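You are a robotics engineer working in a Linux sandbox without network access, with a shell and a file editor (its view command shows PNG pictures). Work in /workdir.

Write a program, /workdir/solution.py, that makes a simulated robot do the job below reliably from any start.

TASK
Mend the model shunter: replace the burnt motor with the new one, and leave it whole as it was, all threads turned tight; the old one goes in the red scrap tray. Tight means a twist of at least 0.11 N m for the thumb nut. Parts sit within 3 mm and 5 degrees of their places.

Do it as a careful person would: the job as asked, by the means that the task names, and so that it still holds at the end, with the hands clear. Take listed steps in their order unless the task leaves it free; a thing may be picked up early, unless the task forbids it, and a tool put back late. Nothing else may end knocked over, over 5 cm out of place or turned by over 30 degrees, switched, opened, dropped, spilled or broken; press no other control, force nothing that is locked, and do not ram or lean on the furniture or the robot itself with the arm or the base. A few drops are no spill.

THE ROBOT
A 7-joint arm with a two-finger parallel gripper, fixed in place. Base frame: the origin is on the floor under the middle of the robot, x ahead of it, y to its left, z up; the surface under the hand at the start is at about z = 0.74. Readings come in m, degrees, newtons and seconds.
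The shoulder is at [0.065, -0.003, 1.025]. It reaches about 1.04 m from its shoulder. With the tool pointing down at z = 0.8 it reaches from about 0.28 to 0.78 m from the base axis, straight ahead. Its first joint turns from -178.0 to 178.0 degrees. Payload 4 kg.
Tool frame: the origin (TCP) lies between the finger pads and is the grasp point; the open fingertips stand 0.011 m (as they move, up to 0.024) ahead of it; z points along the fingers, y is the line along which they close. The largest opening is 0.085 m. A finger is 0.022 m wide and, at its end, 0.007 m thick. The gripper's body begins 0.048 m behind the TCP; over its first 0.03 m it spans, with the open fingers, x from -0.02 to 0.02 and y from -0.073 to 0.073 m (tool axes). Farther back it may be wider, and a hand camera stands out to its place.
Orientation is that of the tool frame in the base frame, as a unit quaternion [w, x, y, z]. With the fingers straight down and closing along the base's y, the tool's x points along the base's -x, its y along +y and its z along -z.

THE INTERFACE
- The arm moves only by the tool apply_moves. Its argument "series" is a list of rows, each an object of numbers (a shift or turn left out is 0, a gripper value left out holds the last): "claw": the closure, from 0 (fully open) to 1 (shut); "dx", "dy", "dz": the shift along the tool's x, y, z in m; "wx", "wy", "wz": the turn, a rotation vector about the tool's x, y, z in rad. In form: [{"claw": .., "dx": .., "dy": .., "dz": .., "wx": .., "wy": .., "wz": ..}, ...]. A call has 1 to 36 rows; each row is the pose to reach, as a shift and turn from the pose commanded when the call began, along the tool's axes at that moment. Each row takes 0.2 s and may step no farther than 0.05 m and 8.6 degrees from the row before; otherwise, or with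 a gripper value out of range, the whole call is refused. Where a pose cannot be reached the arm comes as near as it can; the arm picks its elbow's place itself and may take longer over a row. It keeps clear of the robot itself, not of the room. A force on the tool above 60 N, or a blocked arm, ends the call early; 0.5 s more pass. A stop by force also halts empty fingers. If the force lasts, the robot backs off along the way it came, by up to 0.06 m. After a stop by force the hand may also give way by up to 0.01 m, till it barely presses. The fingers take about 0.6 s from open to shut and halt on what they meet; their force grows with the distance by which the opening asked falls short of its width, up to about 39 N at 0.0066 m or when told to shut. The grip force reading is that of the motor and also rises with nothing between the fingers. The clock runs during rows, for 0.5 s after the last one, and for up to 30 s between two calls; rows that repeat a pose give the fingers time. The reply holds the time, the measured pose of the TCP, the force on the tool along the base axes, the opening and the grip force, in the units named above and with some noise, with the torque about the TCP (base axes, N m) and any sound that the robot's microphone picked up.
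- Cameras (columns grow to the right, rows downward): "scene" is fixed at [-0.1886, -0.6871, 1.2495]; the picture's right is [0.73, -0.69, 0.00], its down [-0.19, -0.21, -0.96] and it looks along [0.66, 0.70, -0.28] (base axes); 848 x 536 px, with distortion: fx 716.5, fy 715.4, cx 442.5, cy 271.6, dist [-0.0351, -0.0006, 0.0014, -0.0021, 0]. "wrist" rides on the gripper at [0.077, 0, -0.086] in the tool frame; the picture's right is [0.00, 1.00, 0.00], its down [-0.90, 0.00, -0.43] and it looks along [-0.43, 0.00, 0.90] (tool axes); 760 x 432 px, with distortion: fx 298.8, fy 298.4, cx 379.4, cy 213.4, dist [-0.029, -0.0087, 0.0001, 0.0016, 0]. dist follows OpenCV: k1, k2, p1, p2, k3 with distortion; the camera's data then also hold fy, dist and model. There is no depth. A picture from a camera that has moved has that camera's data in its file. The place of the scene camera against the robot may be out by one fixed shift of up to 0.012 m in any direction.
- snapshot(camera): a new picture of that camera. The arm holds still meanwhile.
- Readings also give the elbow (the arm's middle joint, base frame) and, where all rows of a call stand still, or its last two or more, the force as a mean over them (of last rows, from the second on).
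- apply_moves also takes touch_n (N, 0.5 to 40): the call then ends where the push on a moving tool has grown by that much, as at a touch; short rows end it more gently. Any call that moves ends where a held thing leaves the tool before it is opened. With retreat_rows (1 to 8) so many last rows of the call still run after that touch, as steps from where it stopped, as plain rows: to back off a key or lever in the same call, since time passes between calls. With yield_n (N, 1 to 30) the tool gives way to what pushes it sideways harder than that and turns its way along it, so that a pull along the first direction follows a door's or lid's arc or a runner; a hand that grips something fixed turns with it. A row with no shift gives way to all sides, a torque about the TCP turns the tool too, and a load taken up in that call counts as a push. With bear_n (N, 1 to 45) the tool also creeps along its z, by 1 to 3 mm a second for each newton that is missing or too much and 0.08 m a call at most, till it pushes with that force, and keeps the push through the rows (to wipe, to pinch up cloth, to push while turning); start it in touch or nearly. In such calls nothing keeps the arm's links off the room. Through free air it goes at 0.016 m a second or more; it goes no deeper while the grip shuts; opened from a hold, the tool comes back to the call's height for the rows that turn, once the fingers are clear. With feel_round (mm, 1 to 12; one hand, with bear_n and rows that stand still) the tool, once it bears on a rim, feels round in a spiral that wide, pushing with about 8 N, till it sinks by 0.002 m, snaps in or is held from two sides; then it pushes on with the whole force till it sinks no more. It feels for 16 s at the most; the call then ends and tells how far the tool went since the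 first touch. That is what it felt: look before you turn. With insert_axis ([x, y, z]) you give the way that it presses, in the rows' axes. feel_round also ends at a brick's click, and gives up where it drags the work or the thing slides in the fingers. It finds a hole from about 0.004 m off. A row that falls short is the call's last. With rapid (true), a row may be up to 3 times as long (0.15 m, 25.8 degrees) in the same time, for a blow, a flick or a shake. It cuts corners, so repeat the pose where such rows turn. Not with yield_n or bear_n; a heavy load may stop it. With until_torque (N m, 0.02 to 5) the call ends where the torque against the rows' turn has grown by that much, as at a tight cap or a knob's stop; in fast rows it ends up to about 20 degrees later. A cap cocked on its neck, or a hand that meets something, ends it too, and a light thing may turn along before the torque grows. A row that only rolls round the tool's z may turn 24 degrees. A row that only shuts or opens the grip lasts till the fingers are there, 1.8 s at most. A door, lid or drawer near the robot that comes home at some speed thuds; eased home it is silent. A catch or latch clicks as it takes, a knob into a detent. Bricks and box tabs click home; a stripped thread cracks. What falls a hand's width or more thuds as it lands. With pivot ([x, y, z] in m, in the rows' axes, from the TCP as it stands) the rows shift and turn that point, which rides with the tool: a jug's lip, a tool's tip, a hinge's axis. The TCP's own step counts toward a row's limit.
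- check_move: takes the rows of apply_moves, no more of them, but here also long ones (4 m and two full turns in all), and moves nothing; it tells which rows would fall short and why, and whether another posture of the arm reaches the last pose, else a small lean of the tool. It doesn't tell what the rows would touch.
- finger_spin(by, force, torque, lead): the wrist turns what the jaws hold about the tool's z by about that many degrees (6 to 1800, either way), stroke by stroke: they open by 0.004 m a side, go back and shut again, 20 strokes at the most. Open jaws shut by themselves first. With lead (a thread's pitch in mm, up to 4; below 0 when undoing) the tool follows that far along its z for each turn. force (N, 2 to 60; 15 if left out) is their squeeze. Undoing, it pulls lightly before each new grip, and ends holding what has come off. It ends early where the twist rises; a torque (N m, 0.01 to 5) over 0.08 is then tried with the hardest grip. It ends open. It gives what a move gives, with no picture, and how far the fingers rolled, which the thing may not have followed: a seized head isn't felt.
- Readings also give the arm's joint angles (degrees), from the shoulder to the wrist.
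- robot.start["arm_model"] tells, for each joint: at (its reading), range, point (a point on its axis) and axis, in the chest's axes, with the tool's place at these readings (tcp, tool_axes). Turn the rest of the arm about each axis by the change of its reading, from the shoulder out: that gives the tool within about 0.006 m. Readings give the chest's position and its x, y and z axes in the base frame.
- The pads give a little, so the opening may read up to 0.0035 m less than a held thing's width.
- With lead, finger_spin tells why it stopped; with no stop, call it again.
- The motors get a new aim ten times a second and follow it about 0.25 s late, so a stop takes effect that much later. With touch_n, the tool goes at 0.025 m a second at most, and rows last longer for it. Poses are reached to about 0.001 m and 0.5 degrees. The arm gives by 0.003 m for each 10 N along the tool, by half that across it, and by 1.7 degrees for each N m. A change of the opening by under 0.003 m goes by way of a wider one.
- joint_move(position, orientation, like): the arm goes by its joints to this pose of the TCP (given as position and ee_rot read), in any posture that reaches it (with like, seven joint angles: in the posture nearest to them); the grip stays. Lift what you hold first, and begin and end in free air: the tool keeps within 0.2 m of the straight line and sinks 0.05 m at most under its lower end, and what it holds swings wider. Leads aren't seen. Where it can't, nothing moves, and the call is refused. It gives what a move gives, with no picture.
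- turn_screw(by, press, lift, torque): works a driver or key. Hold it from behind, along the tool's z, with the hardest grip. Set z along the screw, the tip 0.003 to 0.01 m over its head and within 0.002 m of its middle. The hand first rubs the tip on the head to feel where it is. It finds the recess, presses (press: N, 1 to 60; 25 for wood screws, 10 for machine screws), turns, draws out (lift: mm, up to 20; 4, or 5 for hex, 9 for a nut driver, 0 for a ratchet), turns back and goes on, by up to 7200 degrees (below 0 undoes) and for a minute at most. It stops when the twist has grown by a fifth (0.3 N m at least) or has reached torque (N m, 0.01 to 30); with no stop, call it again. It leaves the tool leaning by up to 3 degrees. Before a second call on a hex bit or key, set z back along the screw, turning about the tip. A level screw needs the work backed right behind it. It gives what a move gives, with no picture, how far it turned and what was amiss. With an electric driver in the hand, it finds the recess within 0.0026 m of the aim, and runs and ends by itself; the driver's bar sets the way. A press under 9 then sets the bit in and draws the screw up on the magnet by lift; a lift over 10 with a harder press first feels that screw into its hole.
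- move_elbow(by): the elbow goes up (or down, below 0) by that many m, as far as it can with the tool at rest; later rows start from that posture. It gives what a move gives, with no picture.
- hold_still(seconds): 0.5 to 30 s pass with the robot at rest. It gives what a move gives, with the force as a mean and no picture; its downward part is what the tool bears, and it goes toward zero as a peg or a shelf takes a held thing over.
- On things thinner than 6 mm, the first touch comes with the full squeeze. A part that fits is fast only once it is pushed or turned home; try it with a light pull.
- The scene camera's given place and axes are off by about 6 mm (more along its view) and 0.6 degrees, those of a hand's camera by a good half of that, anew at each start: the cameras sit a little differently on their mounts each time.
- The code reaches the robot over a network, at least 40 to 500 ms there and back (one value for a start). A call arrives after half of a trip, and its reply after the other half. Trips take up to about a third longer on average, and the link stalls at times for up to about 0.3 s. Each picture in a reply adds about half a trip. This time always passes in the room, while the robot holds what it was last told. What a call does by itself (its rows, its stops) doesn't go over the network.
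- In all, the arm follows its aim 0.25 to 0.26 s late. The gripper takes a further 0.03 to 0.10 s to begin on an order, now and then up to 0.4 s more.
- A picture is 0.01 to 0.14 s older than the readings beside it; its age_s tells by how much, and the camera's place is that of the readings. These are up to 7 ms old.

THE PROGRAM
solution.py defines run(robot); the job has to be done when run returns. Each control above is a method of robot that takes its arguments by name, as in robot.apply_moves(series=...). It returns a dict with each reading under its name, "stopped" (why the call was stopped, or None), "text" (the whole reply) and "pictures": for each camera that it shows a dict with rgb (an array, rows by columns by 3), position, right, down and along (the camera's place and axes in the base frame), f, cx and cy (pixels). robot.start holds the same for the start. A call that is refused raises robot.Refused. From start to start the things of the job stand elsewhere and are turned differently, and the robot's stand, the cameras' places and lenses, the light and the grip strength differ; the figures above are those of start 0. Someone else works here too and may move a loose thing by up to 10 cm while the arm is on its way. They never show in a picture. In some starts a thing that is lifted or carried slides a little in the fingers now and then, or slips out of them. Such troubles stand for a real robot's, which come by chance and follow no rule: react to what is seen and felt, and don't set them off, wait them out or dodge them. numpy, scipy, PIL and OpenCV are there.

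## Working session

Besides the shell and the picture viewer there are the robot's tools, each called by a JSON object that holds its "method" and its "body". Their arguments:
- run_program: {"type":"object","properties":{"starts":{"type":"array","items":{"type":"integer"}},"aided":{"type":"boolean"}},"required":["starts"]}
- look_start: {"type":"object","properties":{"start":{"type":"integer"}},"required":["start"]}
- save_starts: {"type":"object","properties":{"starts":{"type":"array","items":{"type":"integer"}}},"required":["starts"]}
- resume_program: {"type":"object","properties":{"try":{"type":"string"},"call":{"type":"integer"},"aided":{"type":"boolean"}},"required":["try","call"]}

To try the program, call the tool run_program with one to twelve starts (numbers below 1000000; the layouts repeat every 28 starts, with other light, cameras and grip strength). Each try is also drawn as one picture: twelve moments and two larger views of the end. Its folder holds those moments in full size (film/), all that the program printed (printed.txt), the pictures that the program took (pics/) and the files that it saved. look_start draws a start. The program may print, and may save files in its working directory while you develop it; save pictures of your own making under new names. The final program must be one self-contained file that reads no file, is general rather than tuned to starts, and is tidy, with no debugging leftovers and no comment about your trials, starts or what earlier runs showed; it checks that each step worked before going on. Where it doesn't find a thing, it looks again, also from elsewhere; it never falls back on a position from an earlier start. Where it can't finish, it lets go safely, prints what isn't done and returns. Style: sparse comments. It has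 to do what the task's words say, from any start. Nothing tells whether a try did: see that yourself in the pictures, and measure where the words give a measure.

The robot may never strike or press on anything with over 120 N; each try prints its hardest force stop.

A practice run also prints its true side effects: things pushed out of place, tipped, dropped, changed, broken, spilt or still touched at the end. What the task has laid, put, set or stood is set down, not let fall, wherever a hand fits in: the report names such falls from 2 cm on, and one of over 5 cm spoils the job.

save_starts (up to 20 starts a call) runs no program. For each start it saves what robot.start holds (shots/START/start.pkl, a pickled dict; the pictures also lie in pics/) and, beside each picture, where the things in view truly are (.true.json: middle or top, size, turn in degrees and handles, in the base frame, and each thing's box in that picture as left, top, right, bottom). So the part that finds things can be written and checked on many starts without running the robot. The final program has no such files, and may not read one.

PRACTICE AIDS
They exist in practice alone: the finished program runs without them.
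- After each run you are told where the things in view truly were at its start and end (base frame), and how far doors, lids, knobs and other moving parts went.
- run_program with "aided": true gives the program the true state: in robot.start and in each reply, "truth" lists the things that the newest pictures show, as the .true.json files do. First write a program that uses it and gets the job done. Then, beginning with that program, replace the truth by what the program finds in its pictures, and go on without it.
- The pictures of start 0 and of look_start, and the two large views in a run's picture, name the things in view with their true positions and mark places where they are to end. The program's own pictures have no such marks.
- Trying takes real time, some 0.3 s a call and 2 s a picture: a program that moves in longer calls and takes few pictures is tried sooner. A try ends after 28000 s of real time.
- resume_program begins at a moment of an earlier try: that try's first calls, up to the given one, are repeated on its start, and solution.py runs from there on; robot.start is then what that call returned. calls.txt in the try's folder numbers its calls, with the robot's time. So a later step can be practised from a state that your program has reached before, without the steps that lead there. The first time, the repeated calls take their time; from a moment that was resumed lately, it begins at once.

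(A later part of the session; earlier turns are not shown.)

```bash
cd /workdir/dev; cat b.sh; wc -l p0_head.py q*.py dbg.py lab.py; cat p0_head.py q1_geom.py q2_models.py
```

```text
#!/bin/sh
cd /workdir/dev; cat p0_head.py q1_geom.py q2_models.py q3_view.py q4_arm.py q5_job.py "$@" > ../solution.py; python3 -m py_compile ../solution.py && rm -rf ../__pycache__
   19 p0_head.py
  162 q1_geom.py
  123 q2_models.py
  173 q3_view.py
  137 q4_arm.py
  546 q5_job.py
   73 dbg.py
   44 lab.py
 1277 total
"""Swaps the burnt motor of the model shunter for the new one."""
import contextlib
import functools
import itertools
import math

import cv2
import numpy as np
from scipy.spatial import ConvexHull
from scipy.spatial.transform import Rotation

MM = 0.001
TABLE = 0.74
OPEN = 0.085
TINTS = ('blue', 'green', 'brass', 'red', 'wood', 'dark', 'plain', 'edge')


class Trouble(Exception):
    """A step did not go as it should."""


# ---------------------------------------------------------------- poses

def vec(*xs):
    return np.array(xs, float)


def unit(v):
    return v / (np.linalg.norm(v, axis=-1, keepdims=True) + 1e-12)


def pose(p=(0, 0, 0), R=None):
    T = np.eye(4)
    T[:3, 3] = p
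    if R is not None:
        T[:3, :3] = R
    return T


def inverse(T):
    return pose(-T[:3, :3].T @ T[:3, 3], T[:3, :3].T)


def apply(T, points):
    return np.asarray(points) @ T[:3, :3].T + T[:3, 3]


def turn(axis, degrees):
    return Rotation.from_euler(axis, degrees, degrees=True).as_matrix()


def rotvec(R):
    return Rotation.from_matrix(R).as_rotvec(degrees=True)


def from_rotvec(degrees):
    return Rotation.from_rotvec(degrees, degrees=True).as_matrix()


def shifted(T, x=0.0, y=0.0, z=0.0):
    return pose((x, y, z)) @ T


def nudged(T, step, about=(0, 0, 0)):
    """T shifted by step[:3] (mm) and turned by step[3:] (degrees) about a point, all in its own axes."""
    R = from_rotvec(step[3:])
    return T @ pose(about - R @ about + MM * np.asarray(step[:3]), R)


def step_between(A, B):
    """The step by which nudged() takes A to B."""
    D = inverse(A) @ B
    return np.append(D[:3, 3] / MM, rotvec(D[:3, :3]))


def apart(A, B):
    """The distance (m) and the angle (degrees) between two poses."""
    return np.linalg.norm(A[:3, 3] - B[:3, 3]), np.linalg.norm(rotvec(A[:3, :3].T @ B[:3, :3]))


def heading(T):
    return math.degrees(math.atan2(T[1, 0], T[0, 0]))


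def tilt(T):
    return math.degrees(math.acos(np.clip(T[2, 2], -1, 1)))


def standing(x, y, yaw, z=TABLE):
    return pose((x, y, z), turn('z', yaw))


def wrap(degrees, period=360.0):
    return (degrees + period / 2) % period - period / 2


# ---------------------------------------------------------------- shapes (built in mm)

def box(x, y, z, round_by=0.0):
    spans = [(-s, s) if np.isscalar(s) else s for s in (x, y, z)]
    if not round_by:
        return np.array(list(itertools.product(*spans)), float)
    ways = unit(np.array([w for w in itertools.product((0, 1), repeat=3) if any(w)], float))
    points = []
    for ends in itertools.product((0, 1), repeat=3):
        sign = 2.0 * np.array(ends) - 1
        corner = vec(*[s[e] for s, e in zip(spans, ends)])
        points.append(corner + sign * round_by * (ways - 1))
    return np.vstack(points)


def ring(x, y, z, radius, sides=16):
    a = np.arange(sides) * 2 * math.pi / sides
    return np.column_stack([x + radius * np.cos(a), y + radius * np.sin(a), np.full(sides, z)])


def post(x, y, *levels, sides=16):
    """An upright round body, given as (z, radius) levels."""
    return np.vstack([ring(x, y, z, radius, sides) for z, radius in levels])


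def panel(axis, at, a, b):
    """The outline of a rectangle on the plane where this axis has this value."""
    a, b = [(-s, s) if np.isscalar(s) else s for s in (a, b)]
    return np.insert(np.array([[a[0], b[0]], [a[1], b[0]], [a[1], b[1]], [a[0], b[1]]], float), axis, at, axis=1)


def facets(points):
    hull = ConvexHull(points)
    return hull.simplices, hull.neighbors


class Shape:
    """Convex solids and outlines drawn on them, with points sampled along all edges."""

    def __init__(self, solids, marks=(), blind=(), spacing=2.0):
        edges, planes = [], []
        for k, points in enumerate([*solids, *blind]):
            tris, beside = facets(points)
            a, b, c = (points[tris[:, i]] for i in range(3))
            normal = unit(np.cross(b - a, c - a))
            normal *= np.sign(((a - points.mean(0)) * normal).sum(1))[:, None]
            planes.append(np.unique(np.column_stack([normal, (normal * a).sum(1) * MM]).round(6), axis=0))
            for i, j in itertools.product(range(len(tris) if k < len(solids) else 0), range(3)):
                bend = normal[i] @ normal[beside[i, j]]
                if beside[i, j] > i and bend < 0.9995:
                    edges.append((points[tris[i, j - 1]], points[tris[i, j - 2]], normal[i], normal[beside[i, j]], bend < 0.55))
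        for outline, normal in marks:
            edges += [(a, b, vec(*normal), vec(*normal), True) for a, b in zip(outline, np.roll(outline, 1, axis=0))]
        samples = []
        for a, b, n1, n2, sharp in edges:
            length = np.linalg.norm(b - a)
            count = max(1, int(length / spacing + 0.537))
            samples += [[*(a + (b - a) * (i + 0.5) / count) * MM, *(b - a) / count * MM, *n1, *n2, sharp] for i in range(count)]
        samples = np.array(samples).reshape(-1, 13)
        self.points, self.steps, self.n1, self.n2 = (samples[:, i:i + 3] for i in (0, 3, 6, 9))
        self.sharp = samples[:, 12] > 0
        self.planes = np.vstack(planes)
        self.first = np.cumsum([0] + [len(p) for p in planes[:-1]])
        corners = np.vstack([*solids, *blind]) * MM
        self.corners = corners[ConvexHull(corners).vertices]
        self.middle = (corners.min(0) + corners.max(0)) / 2

    def hides(self, T, points, eye):
        """Which of the points this shape, standing at T, hides from the eye."""
        back = inverse(T)
        start, eye = apply(back, points), apply(back, eye)
        way = unit(eye - start)
        room = self.planes[:, 3] - 0.1 * MM - start @ self.planes[:, :3].T
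        rate = way @ self.planes[:, :3].T
        reach = room / np.where(np.abs(rate) < 1e-9, 1e-9, rate)
        enter = np.maximum.reduceat(np.where(rate <= -1e-9, reach, 0.5 * MM), self.first, axis=1)
        leave = np.minimum.reduceat(np.where(rate > -1e-9, reach, 1.0), self.first, axis=1)
        return (np.maximum(enter, 0.5 * MM) < leave).any(1)

    def outline(self, T, eye):
        """The edge samples that stand out as seen from the eye."""
        to_eye = unit(apply(inverse(T), eye) - self.points)
        away, towards = np.sort([(to_eye * self.n1).sum(1), (to_eye * self.n2).sum(1)], axis=0)
        ids = np.flatnonzero(np.where(self.sharp, towards > 0.15, away * towards < 0))
        return ids[~self.hides(T, apply(T, self.points[ids]), eye)]


# ---------------------------------------------------------------- the things
# Each has its origin on its underside, with y pointing to the cab's end of the shunter.

def spots(tint, xs, ys, zs, weight=1.0, facing=(0, 0, 1)):
    """Points that show a tint (or, with a weight below 0, do not) when seen from the facing side."""
    return [(*p, *facing, TINTS.index(tint), weight) for p in itertools.product(*map(np.atleast_1d, (xs, ys, zs)))]


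def spot_ring(tint, y, z, radius, weight=1.0):
    return [s for p in ring(0, y, z, radius, 6) for s in spots(tint, *p, weight)]


def spots_around(tint, x, y, height):
    """Points just outside a box, where its tint must not show."""
    found = []
    for side, (z, way) in itertools.product((-1, 1), ((0, 1), (height, -1))):
        found += spots(tint, side * x, (-y / 2, y / 2), z, -1, (side * way, 0, 0.2))
        found += spots(tint, (-x / 3, x / 3), side * y, z, -1, (0, side * way, 0.2))
    return found


class Thing:
    """A shape with tinted spots; a part also has a seat on the chassis and a way to be gripped.

    period: the turn after which it looks the same; grain: the search's step;
    tips: the fingertips' height on it; entry: the height over its seat where it meets its guides;
    bay: how far towards the robot and along the shunter it is put aside.
    """

    def __init__(self, name, shape, marks=(), period=360, grain=2, seat=(0, 0), width=0, tips=0, entry=0, bay=(0, 0)):
        self.name, self.shape, self.period, self.grain = name, shape, period, grain * MM
        marks = np.array(marks, float).reshape(-1, 8)
        self.spots, self.facing, self.tints, self.weights = marks[:, :3] * MM, marks[:, 3:6], marks[:, 6].astype(int), marks[:, 7]
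        self.seat = pose(vec(0, *seat) * MM)
        self.width, self.tips, self.entry, self.bay = width * MM, tips * MM, entry * MM, vec(*bay) * MM
        self.low, self.high = shape.corners.min(0), shape.corners.max(0)


UP = (0, 0, 1)
CRADLE = Thing(
    'cradle',
    Shape([box(55, 140.1, (0, 15), 3), *[box(12, (103, 115), (10, 44), 1.8) * [1, y, 1] for y in (-1, 1)],
           *[box((22.8, 35.8), (64.2, 88), (10, 33.9), 1.8) * [x, y, 1] for x in (-1, 1) for y in (-1, 1)]],
          blind=[box(26, 99, (15, 51))], spacing=4),
    spots('wood', (48, -48), (0, -40, 40, -130, 130), 15) + spots('wood', (-25, 25), (-133, 133), 15)
    + spots('wood', 0, (-70, 0, 70), 52, -1) + spots_around('wood', 63, 148, 15),
    period=180, grain=4)
CHASSIS = Thing(
    'chassis',
    Shape([box(27.8, 99.9, (47.7, 52)), box(12.9, (-61, -11.6), (52, 56.5)), post(0, -3.2, (52, 5.2), (55.8, 5.2)),
           post(0, 16, (52, 5.7), (72, 5.7)), post(0, 16, (72, 3), (96.6, 3), (98.6, 2)),
           post(0, -70.1, (52, 5.7), (72, 5.7)), post(0, -70.1, (72, 2.8), (78, 2.8), (81, 1.6)),
           box(23.9, (41, 87.2), (52, 58.8)), box(16.9, (25.5, 33), (52, 57.3)), box(16.9, (-91.2, -83), (52, 57.3))],
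          [(panel(2, 56.5, 10.9, (-59, -13.6)), UP)], [box(25, 104, (20, 47.5))], spacing=3))
TRAY = Thing(
    'scrap tray',
    Shape([box(50, 65, (0, 4)), *[box((45, 50), 65, (0, 25)) * [s, 1, 1] for s in (-1, 1)],
           *[box(50, (60, 65), (0, 25)) * [1, s, 1] for s in (-1, 1)]], spacing=5),
    spots('red', (44, 0, -44), (59, 30, -30, -59), 22) + spots_around('red', 56, 71, 25),
    period=180, grain=4)
CAB = Thing(
    'cab',
    Shape([box(27, (-28.2, 26.8), (0, 68.4)),
           np.array([[28.2 * t, y, 75 - 6.6 * t * t] for t in np.linspace(-1, 1, 9) for y in (-30.6, 29.7)])],
          [(panel(1, 26.8, 24.5, (2.1, 35)), (0, 1, 0))]
          + [(panel(1, 26.8, (s * 4.1, s * 22.2), (41.5, 59.5)), (0, 1, 0)) for s in (-1, 1)]
          + [(panel(0, s * 27, (-18.2, 17.8), (40.5, 60)), (s, 0, 0)) for s in (-1, 1)],
          [box(21, (-38.5, -28), (53, 60))], spacing=3),
    spots('plain', (0, -20, 20), (-22, 22), 71) + spots('edge', (-28, 28), (-20, 0, 20), 68.4)
    + spots('edge', (-14, 14), (-30.6, 29.7), 73.3) + spots('blue', (-12, 12), -35, 59, 1, (0, -1, 0.1))
    + spots('brass', (-18, 0, 18), 27, (10, 27), 1, (0, 1, 0)) + spots('blue', (-24, 0, 24), -28, (15, 40), 1, (0, -1, 0))
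    + [s for side in (-1, 1) for s in spots('blue', side * 27, (-20, 20), (10, 22, 34), 1, (side, 0, 0))],
    grain=4, seat=(65, 52), width=55, tips=28, entry=10, bay=(200, 220))
BONNET = Thing(
    'bonnet',
    Shape([box(19.9, (-64.9, 65.3), (0, 54.1), 3.5), post(0, -38.9, (54.1, 3.5), (63.8, 3.5))],
          [(panel(1, -64.9, 15.3, (4.2, 46.6)), (0, -1, 0))], spacing=3),
    spots('blue', (13, -13), (0, -58, -25, 30, 58), 54) + spots('blue', 0, 39, 61, 2) + spots('blue', 0, -39, 61, -2)
    + spots_around('blue', 27, 72, 54),
    grain=3, seat=(-29, 52), width=40, tips=20, entry=10, bay=(220, 120))
NUT = Thing(
    'thumb nut',
    Shape([post(0, 0, (0, 12.75), (12, 12.75), sides=24)], [(ring(0, 0, 12, 3.4), UP)]),
    spot_ring('brass', 0, 12, 8.5, 2) + spots('dark', 0, 0, 12, 2) + spot_ring('brass', 0, 6, 22, -1),
    period=0, seat=(16, 88), width=25.6, tips=2, entry=11)
WEIGHT = Thing(
    'ballast weight',
    Shape([box(14, 30.1, (0, 11.4))], [(ring(0, y, 11.4, 3.5), UP) for y in (-16, 16)]),
    spots('dark', 0, (16, -16), 11, 5) + spot_ring('plain', 16, 11, 8) + spot_ring('plain', -16, 11, 8)
    + spots('edge', (-14, 14), (-20, 0, 20), 11) + spots('edge', 0, (-30, 30), 11),
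    period=180, seat=(0, 77), width=28, tips=2, entry=22)
BOARD = Thing(
    'circuit board',
    Shape([box(15.1, (-53.9, 53.5), (0, 4.9)), box(11.1, (-34.5, -11.1), (4.9, 11.5)), post(0, 9, (4.9, 2.8), (10.4, 2.8), (12.4, 1.8))],
          [(ring(0, y, 4.9, 3.4), UP) for y in (41, -45.1)]),
    spots('green', (9, -9), (23, -48, 0, 48), 5) + spots('green', 0, 23, 5, 2) + spots('green', 0, -23, 11.5, -3)
    + spots_around('green', 21, 60, 5),
    grain=3, seat=(-25, 72), width=30, tips=0.8, entry=27)
MOTOR = Shape([box(9.9, (-18.5, 22), (0, 20), 3.5), box(9.7, (-21.8, -18.5), (0.3, 19.7), 1.6),
               post(0, 10, (27, 3.4), (40, 3.4))[:, [0, 2, 1]]],
              [(np.array([[-6, y, 20], [6, y, 20]]), UP) for y in (-13.8, 18.8)])
MOTOR_SPOTS = (spots('brass', 0, (33, 29, 37), 12, 3) + spots('brass', (-8, 8), 33, 10, -1) + spots('brass', 0, (8, 47), 12, -1)
               + spots('edge', (-9, 9), (-14, 0, 14), 18) + spots('edge', (-5, 5), (-21, -18), 19))
OLD_MOTOR = Thing('burnt motor', MOTOR, MOTOR_SPOTS + spots('dark', 0, (-12, 0, 12), 20, 2), seat=(-36.2, 52), width=20, tips=8, entry=5)
NEW_MOTOR = Thing('new motor', MOTOR, MOTOR_SPOTS + spots('plain', 0, (-20, -8, 8), 20, 2), seat=(-36.2, 52), width=20, tips=8, entry=5)


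def tip_ahead(width):
    """How far the fingertips stand ahead of the TCP at this opening."""
    return math.sqrt(0.0575 ** 2 - (width / 2 - 0.0055) ** 2) - 0.033


@functools.cache
def hand_shape(opening_mm):
    half, tip = opening_mm / 2, tip_ahead(opening_mm * MM) / MM
    solids = [box(39, 45, (-110, -58))]
    for side in (-1, 1):
        solids += [s * [1, side, 1] for s in (
            box(13, (half - 0.3, half + 15), (tip - 40, tip + 2)), box(21, (half - 0.3, half + 38), (-70, tip - 37)),
            np.vstack([box(21, (half - 3, half + 20), (tip - 50, tip - 45)), box(21, (4, 30), (-85, -80))]))]
    return Shape([], blind=solids)
```

```bash
cd /workdir/dev; cat q3_view.py q4_arm.py
```

```text
# ---------------------------------------------------------------- seeing

def ramp(x, zero_at, one_at):
    return np.clip((x - zero_at) / (one_at - zero_at), 0, 1)


def camera_pose(picture):
    axes = np.column_stack([picture[k] for k in ('right', 'down', 'along')])
    return pose(picture['position'], Rotation.from_matrix(axes).as_matrix())


class View:
    """A picture of the hand's camera."""

    def __init__(self, picture, tool, mount, width):
        self.rgb = picture['rgb'].astype(np.float32)
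        self.tool, self.camera = tool, tool @ mount
        self.focal = vec(picture['f'], picture.get('fy', picture['f']))
        self.centre = vec(picture['cx'], picture['cy'])
        self.dist = np.array(picture.get('dist', np.zeros(5)), float)
        self.size = np.array(self.rgb.shape[1::-1])
        self.hand = hand_shape(round(width / MM))

    @property
    def eye(self):
        return self.camera[:3, 3]

    def project(self, points, camera=None):
        local = apply(inverse(self.camera if camera is None else camera), points)
        x, y = np.clip(local[:, :2] / np.maximum(local[:, 2:], 1e-3), -1.6, 1.6).T
        k1, k2, p1, p2, k3 = self.dist
        r2 = x * x + y * y
        gain = 1 + r2 * (k1 + r2 * (k2 + r2 * k3))
        return np.column_stack([x * gain + 2 * p1 * x * y + p2 * (r2 + 2 * x * x),
                                y * gain + p1 * (r2 + 2 * y * y) + 2 * p2 * x * y]) * self.focal + self.centre

    def colours(self, pixels):
        grid = pixels.astype(np.float32).reshape(len(pixels), -1, 2)
        return cv2.remap(self.rgb, grid, None, cv2.INTER_CUBIC, borderMode=cv2.BORDER_REPLICATE).reshape(*pixels.shape[:-1], 3)

    def tints(self):
        """A map for each tint, judged against the table: 1 where it shows, -1 where not, 0 behind the hand."""
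        table = np.median(self.rgb[:self.size[1] // 2:4, ::4].reshape(-1, 3), axis=0)
        even = (cv2.GaussianBlur(self.rgb, (0, 0), 0.6) + 3) / (table + 3)
        warm, cold, light = np.log(even[..., 0] / even[..., 1]), np.log(even[..., 2] / even[..., 1]), even.mean(2)
        maps = dict(
            blue=ramp(cold - warm, 0.15, 0.45),
            green=ramp(warm, -0.05, -0.15) * ramp(cold, 0.06, -0.02),
            brass=ramp(cold, -0.3, -0.55) * ramp(warm, 0.85, 0.65) * ramp(warm, -0.05, 0.05),
            red=ramp(warm, 0.5, 0.8),
            wood=ramp(warm - cold, 0.17, 0.3) * ramp(warm - cold, 1.1, 0.9),
            dark=ramp(light, 0.65, 0.45),
            plain=ramp(np.hypot(warm, cold), 0.3, 0.18) * ramp(light, 0.4, 0.55),
            edge=ramp(cv2.morphologyEx(np.log(even + 0.1), cv2.MORPH_GRADIENT, np.ones((5, 5))).max(2), 0.08, 0.25))
        pixels = np.mgrid[2:self.size[1]:4, 2:self.size[0]:4][::-1].transpose(1, 2, 0)
        rays = cv2.undistortPoints((pixels.reshape(-1, 1, 2) - self.centre) / self.focal, np.eye(3), self.dist)
        far = apply(self.camera, 0.5 * np.insert(rays.reshape(-1, 2), 2, 1, axis=1))
        clear = ~self.hand.hides(self.tool, far, self.eye).reshape(pixels.shape[:2])
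        clear = cv2.resize(clear.astype(np.float32), tuple(map(int, self.size)), interpolation=cv2.INTER_NEAREST)
        clear[[0, -1]] = clear[:, [0, -1]] = 0
        return np.array([(2 * maps[name] - 1) * clear for name in TINTS], np.float32)

    def tint(self, which, points):
        pixels = np.clip(self.project(points.reshape(-1, 3)).round().astype(int), 0, self.size - 1)
        return self.tints[which, pixels[:, 1].reshape(points.shape[:-1]), pixels[:, 0].reshape(points.shape[:-1])]

    def likeness(self, thing, R, origins):
        """How well the thing's spots match, from -1 to 1, for one attitude and many places."""
        points = origins[:, None] + thing.spots @ R.T
        weights = thing.weights * (unit(self.eye - origins - R @ thing.shape.middle) @ (thing.facing @ R.T).T > 0.15)
        return (self.tint(thing.tints, points) * weights).sum(1) / (np.abs(weights).sum(1) + 1)

    def candidates(self, thing, around, radius, count):
        """The likeliest poses of the thing standing near a point, at that point's level."""
        steps = np.arange(-radius, radius, thing.grain)
        cells = np.stack(np.meshgrid(steps, steps, [thing.spots[0, 2]]), axis=-1).reshape(-1, 3)
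        cells = around + cells[np.hypot(cells[:, 0], cells[:, 1]) < radius]
        cells = cells[self.tint(thing.tints[0], cells) > 0]
        found = [np.zeros((0, 5))]
        for yaw in np.arange(0, max(thing.period, 1), min(10, 0.4 / thing.high[1])):
            origins = cells - turn('z', yaw) @ thing.spots[0]
            score = self.likeness(thing, turn('z', yaw), origins)
            found.append(np.column_stack([score, np.full(len(score), yaw), origins])[score > 0.2])
        found, best = np.vstack(found), []
        while len(found) and len(best) < count:
            score, yaw, x, y, z = found[found[:, 0].argmax()]
            turned = wrap(found[:, 1] - yaw, thing.period or 360)
            near = (np.hypot(found[:, 2] - x, found[:, 3] - y) < 6 * thing.grain) & (np.abs(turned) < 25)
            top = near & (found[:, 0] > score - 0.04)
            best.append(standing(*found[top, 2:4].mean(0), yaw + turned[top].mean(), z))
            found = found[~near]
        return best

    def outline(self, shape, T, blinds=()):
        """Visible edge samples: their numbers, pixels, normals and lengths in the picture."""
        ids = shape.outline(T, self.eye)
        pixels = self.project(apply(T, shape.points[ids]))
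        ids = ids[((pixels > 3) & (pixels < self.size - 4)).all(1)]
        for other, place in [(self.hand, self.tool), *blinds]:
            ids = ids[~other.hides(place, apply(T, shape.points[ids]), self.eye)]
        pixels = self.project(apply(T, shape.points[ids]))
        along = self.project(apply(T, shape.points[ids] + shape.steps[ids])) - pixels
        return ids, pixels, unit(along)[:, ::-1] * [1, -1], np.linalg.norm(along, axis=1)

    def edges_near(self, pixels, normals, reach):
        """The offset along each normal to the likeliest edge, and its strength from 0 to 1."""
        if not len(pixels):
            return np.zeros(0), np.zeros(0)
        offsets = np.arange(-reach - 1.5, reach + 1.6, 0.5)
        line = pixels[:, None] + offsets[:, None] * normals[:, None]
        side = (normals[:, ::-1] * [1, -1])[:, None]
        strip = (self.colours(line - side) + self.colours(line) + self.colours(line + side)) / 3
        slope = np.linalg.norm(strip[:, 4:] - strip[:, :-4], axis=2)
        level = strip[:, 2:-2].mean(2)
        a, b, c = slope[:, :-2], slope[:, 1:-1], slope[:, 2:]
        offsets = offsets[3:-3]
        strength = b * b / (b * b + (7 + 0.12 * level[:, 1:-1]) ** 2) * ((b >= a) & (b > c))
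        best = (strength * b ** 0.3 * np.exp(-(offsets / reach) ** 2)).argmax(1)
        pick = np.arange(len(best)), best
        shift = 0.25 * (c - a)[pick] / np.maximum((2 * b - a - c)[pick], 1e-3)
        return offsets[best] + np.clip(shift, -0.25, 0.25), strength[pick]

    def support(self, shape, T, blinds=()):
        """The share of the shape's visible outline that lies on edges, lengthwise and crosswise alike."""
        ids, pixels, normals, lengths = self.outline(shape, T, blinds)
        offset, strength = self.edges_near(pixels, normals, 2)
        weights = lengths * (unit(shape.steps[ids])[:, :2] ** 2).T
        return (weights @ (strength * np.exp(-(offset / 1.5) ** 2)) / (weights.sum(1) + 5)).mean()


def solve(layout, slack, reaches):
    """The numbers x that lay outlines on the pictures' edges; slack is their expected spread.

    layout(x) lists (view, camera pose, shape, shape pose, other shapes in the way).
    """
    slack = np.asarray(slack, float)
    x = np.zeros(len(slack))
    free = np.flatnonzero(slack > 0)
    for reach in reaches:
        moved = [layout(x + 1e-3 * np.eye(len(x))[k]) for k in free]
        rows = []
        for i, (view, camera, shape, T, blinds) in enumerate(layout(x)):
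            view.camera = camera
            ids, pixels, normals, lengths = view.outline(shape, T, blinds)
            offset, strength = view.edges_near(pixels, normals, reach)
            slopes = [((view.project(apply(m[i][3], m[i][2].points[ids]), m[i][1]) - pixels) * normals).sum(1) / 1e-3 for m in moved]
            rows.append(np.column_stack([offset, strength * np.minimum(lengths / 6, 1), *slopes]))
        rows = np.vstack(rows)
        offset, weight, J = rows[:, 0], rows[:, 1], rows[:, 2:]
        step = np.zeros(len(free))
        for scale in np.geomspace(reach, max(0.6, reach / 4), 6):
            w = weight / (1 + ((offset - J @ step) / scale) ** 2) ** 2
            step = np.linalg.solve(J.T @ (J * w[:, None]) + np.diag(slack[free] ** -2.0),
                                   J.T @ (w * offset) - x[free] * slack[free] ** -2.0)
        x[free] += step
    return x


def fit(thing, T, views, slack, reaches, blinds=()):
    def layout(x):
        moved = nudged(T, x, thing.shape.middle)
        return [(view, view.camera, thing.shape, moved, blinds) for view in views]
    slack = np.multiply(slack, [1, 1, 1, 1, 1, thing.period > 0])
    return nudged(T, solve(layout, slack, reaches), thing.shape.middle)


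def match(thing, T, views, blinds=()):
    """How well outline and tints agree with the pictures, each from about 0 to 1."""
    return (np.mean([view.support(thing.shape, T, blinds) for view in views]),
            np.mean([view.likeness(thing, T[:3, :3], T[None, :3, 3])[0] for view in views]))


# ---------------------------------------------------------------- the arm

ROW = ('dx', 'dy', 'dz', 'wx', 'wy', 'wz')
STILL = np.zeros(6)


def hand_down(x, y, z, towards):
    """The hand pointing down, with its camera on the side of this heading."""
    return pose((x, y, z), turn('z', towards) @ np.diag([1.0, -1.0, -1.0]))


class Arm:
    def __init__(self, robot):
        self.robot = robot
        self.note(robot.start)
        self.aim, self.doubt = self.tool, 1.0
        model = robot.start['arm_model']
        points = np.array(model['point']) + robot.start['chest position']
        self.shoulder = vec(*points[0, :2], points[1, 2])
        self.reach = np.linalg.norm(points[3] - points[1]) + np.linalg.norm(points[5] - points[3]) - 0.016
        self.hand = np.linalg.norm(np.subtract(model['tcp'], model['point'][5]))

    def note(self, reply):
        w, x, y, z = reply['ee_rot']
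        self.tool = pose(reply['position'], Rotation.from_quat([x, y, z, w]).as_matrix())
        self.width, self.joints = reply['grip_width'], reply['joint angles']
        self.force, self.torque = vec(*reply.get('mean force', reply['force'])), vec(*reply['ft_torque'])
        self.stopped, self.heard = reply.get('stopped'), str(reply.get('heard'))

    def bearing(self, T):
        return math.degrees(math.atan2(*(T[:3, 3] - self.shoulder)[1::-1]))

    def twist(self, T):
        """About what the last joint reads at this pose."""
        return wrap(heading(T) - self.bearing(T))

    def reachable(self, T, least=0):
        """The pose, leaning outwards about the fingertips as far as the arm's length demands."""
        axis = turn('z', self.bearing(T)) @ vec(0, -1, 0)
        for lean in range(least, 50):
            leaning = nudged(T, [0, 0, 0, *(T[:3, :3].T @ axis * lean)], vec(0, 0, 0.02))
            if np.linalg.norm(apply(leaning, (0, 0, -self.hand)) - self.shoulder) <= self.reach:
                return leaning
        raise Trouble('a place is out of reach')

    def call(self, steps, width=None, **options):
        """Runs steps from the commanded pose; tells whether something stopped the arm."""
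        rows = [dict(zip(ROW, [*(MM * step[:3]).tolist(), *np.radians(step[3:]).tolist()])) for step in steps]
        if width is not None:
            rows = [dict(row, claw=1 - float(width) / OPEN) for row in rows]
        self.note(self.robot.apply_moves(series=rows, **options))
        self.track(steps[-1], 'yield_n' in options or 'bear_n' in options)
        return bool(self.stopped)

    def track(self, step, pliant):
        """Keeps up an estimate of the commanded pose, about which the measured one scatters."""
        planned = nudged(self.aim, step)
        distance, angle = apart(planned, self.tool)
        if self.stopped or pliant or distance > 3 * MM or angle > 1.5:
            self.aim, self.doubt = self.tool, 0.1 if self.stopped else 1.0
        elif step.any():
            self.doubt += 0.05 + (np.linalg.norm(step[:3]) / 120) ** 2
            self.doubt /= self.doubt + 1
            self.aim = nudged(planned, self.doubt * step_between(planned, self.tool))

    def follow(self, poses, width=None, **options):
        while poses:
            steps = [step_between(self.aim, T) for T in poses[:36]]
            steps = list(itertools.takewhile(lambda step: np.linalg.norm(step[3:]) < 170, steps))
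            if self.call(steps, width, **options):
                return True
            poses = poses[len(steps):]
            if poses and apart(self.aim, poses[0])[0] > 0.049:
                raise Trouble('the arm fell short')
        return False

    def leg(self, A, B, stride, eased=True):
        spin = self.twist(B) - self.twist(A) + wrap(self.bearing(B) - self.bearing(A))
        if abs(wrap(spin)) < 3:
            spin = wrap(spin)
        rest = rotvec((turn('z', spin) @ A[:3, :3]).T @ B[:3, :3])
        count = max(apart(A, B)[0] / stride, (abs(spin) + np.linalg.norm(rest)) / 7.5)
        shares = np.linspace(0, 1, 1 + max(1, math.ceil(count * (math.pi / 2 if eased else 1) - 0.2)))[1:]
        if eased:
            shares = (1 - np.cos(math.pi * shares)) / 2
        return [pose(A[:3, 3] + s * (B - A)[:3, 3], turn('z', s * spin) @ A[:3, :3] @ from_rotvec(s * rest)) for s in shares]

    def go(self, *stops, width=None, stride=0.036):
        poses = [self.aim]
        for T in stops:
            if apart(poses[-1], T)[0] > 2.5 * MM or T is stops[-1]:
                poses += self.leg(poses[-1], T, stride) + [T]
        if self.follow(poses[1:-1], width):
            raise Trouble(f'the arm was stopped: {self.stopped}')
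        if apart(self.tool, stops[-1])[0] > 0.012:
            raise Trouble('the arm fell short')

    def settle(self, T):
        for _ in range(3):
            if apart(self.tool, T)[0] > 0.8 * MM:
                self.go(T)

    def feel(self, T, force, stride=2 * MM, **options):
        """Moves gently towards the pose; tells whether it met something on the way."""
        return self.follow(self.leg(self.aim, T, stride, eased=False), touch_n=force, **options)

    def roll(self, degrees, rise=0.0, pace=12, **options):
        """Turns the hand about its axis, anticlockwise as seen from above; gives the turn made."""
        before = heading(self.tool)
        shares = np.linspace(0, 1, 1 + max(1, math.ceil(abs(degrees) / pace)))[1:]
        self.call([s * vec(0, 0, -rise / MM, 0, 0, -degrees) for s in shares], **options)
        return degrees / 2 + wrap(heading(self.tool) - before - degrees / 2)

    def grip(self, width):
        self.call([STILL], width)

    def press(self, force):
        self.call([STILL] * 10, bear_n=force, yield_n=1.5)

    def rest(self):
        self.note(self.robot.hold_still(seconds=0.5))

    def straighten(self, T):
        """Goes to the pose by the joints, ending with the elbow up."""
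        x, y, z, w = Rotation.from_matrix(T[:3, :3]).as_quat().tolist()
        like = [self.bearing(T), 35, 0, 75, 0, 70, self.twist(T)]
        try:
            self.note(self.robot.joint_move(position=T[:3, 3].tolist(), orientation=[w, x, y, z], like=like))
        except self.robot.Refused:
            return
        self.aim, self.doubt = self.tool, 1.0

    @property
    def upright(self):
        return abs(self.joints[2]) < 20 and abs(self.joints[6] - self.twist(self.tool)) < 40
```

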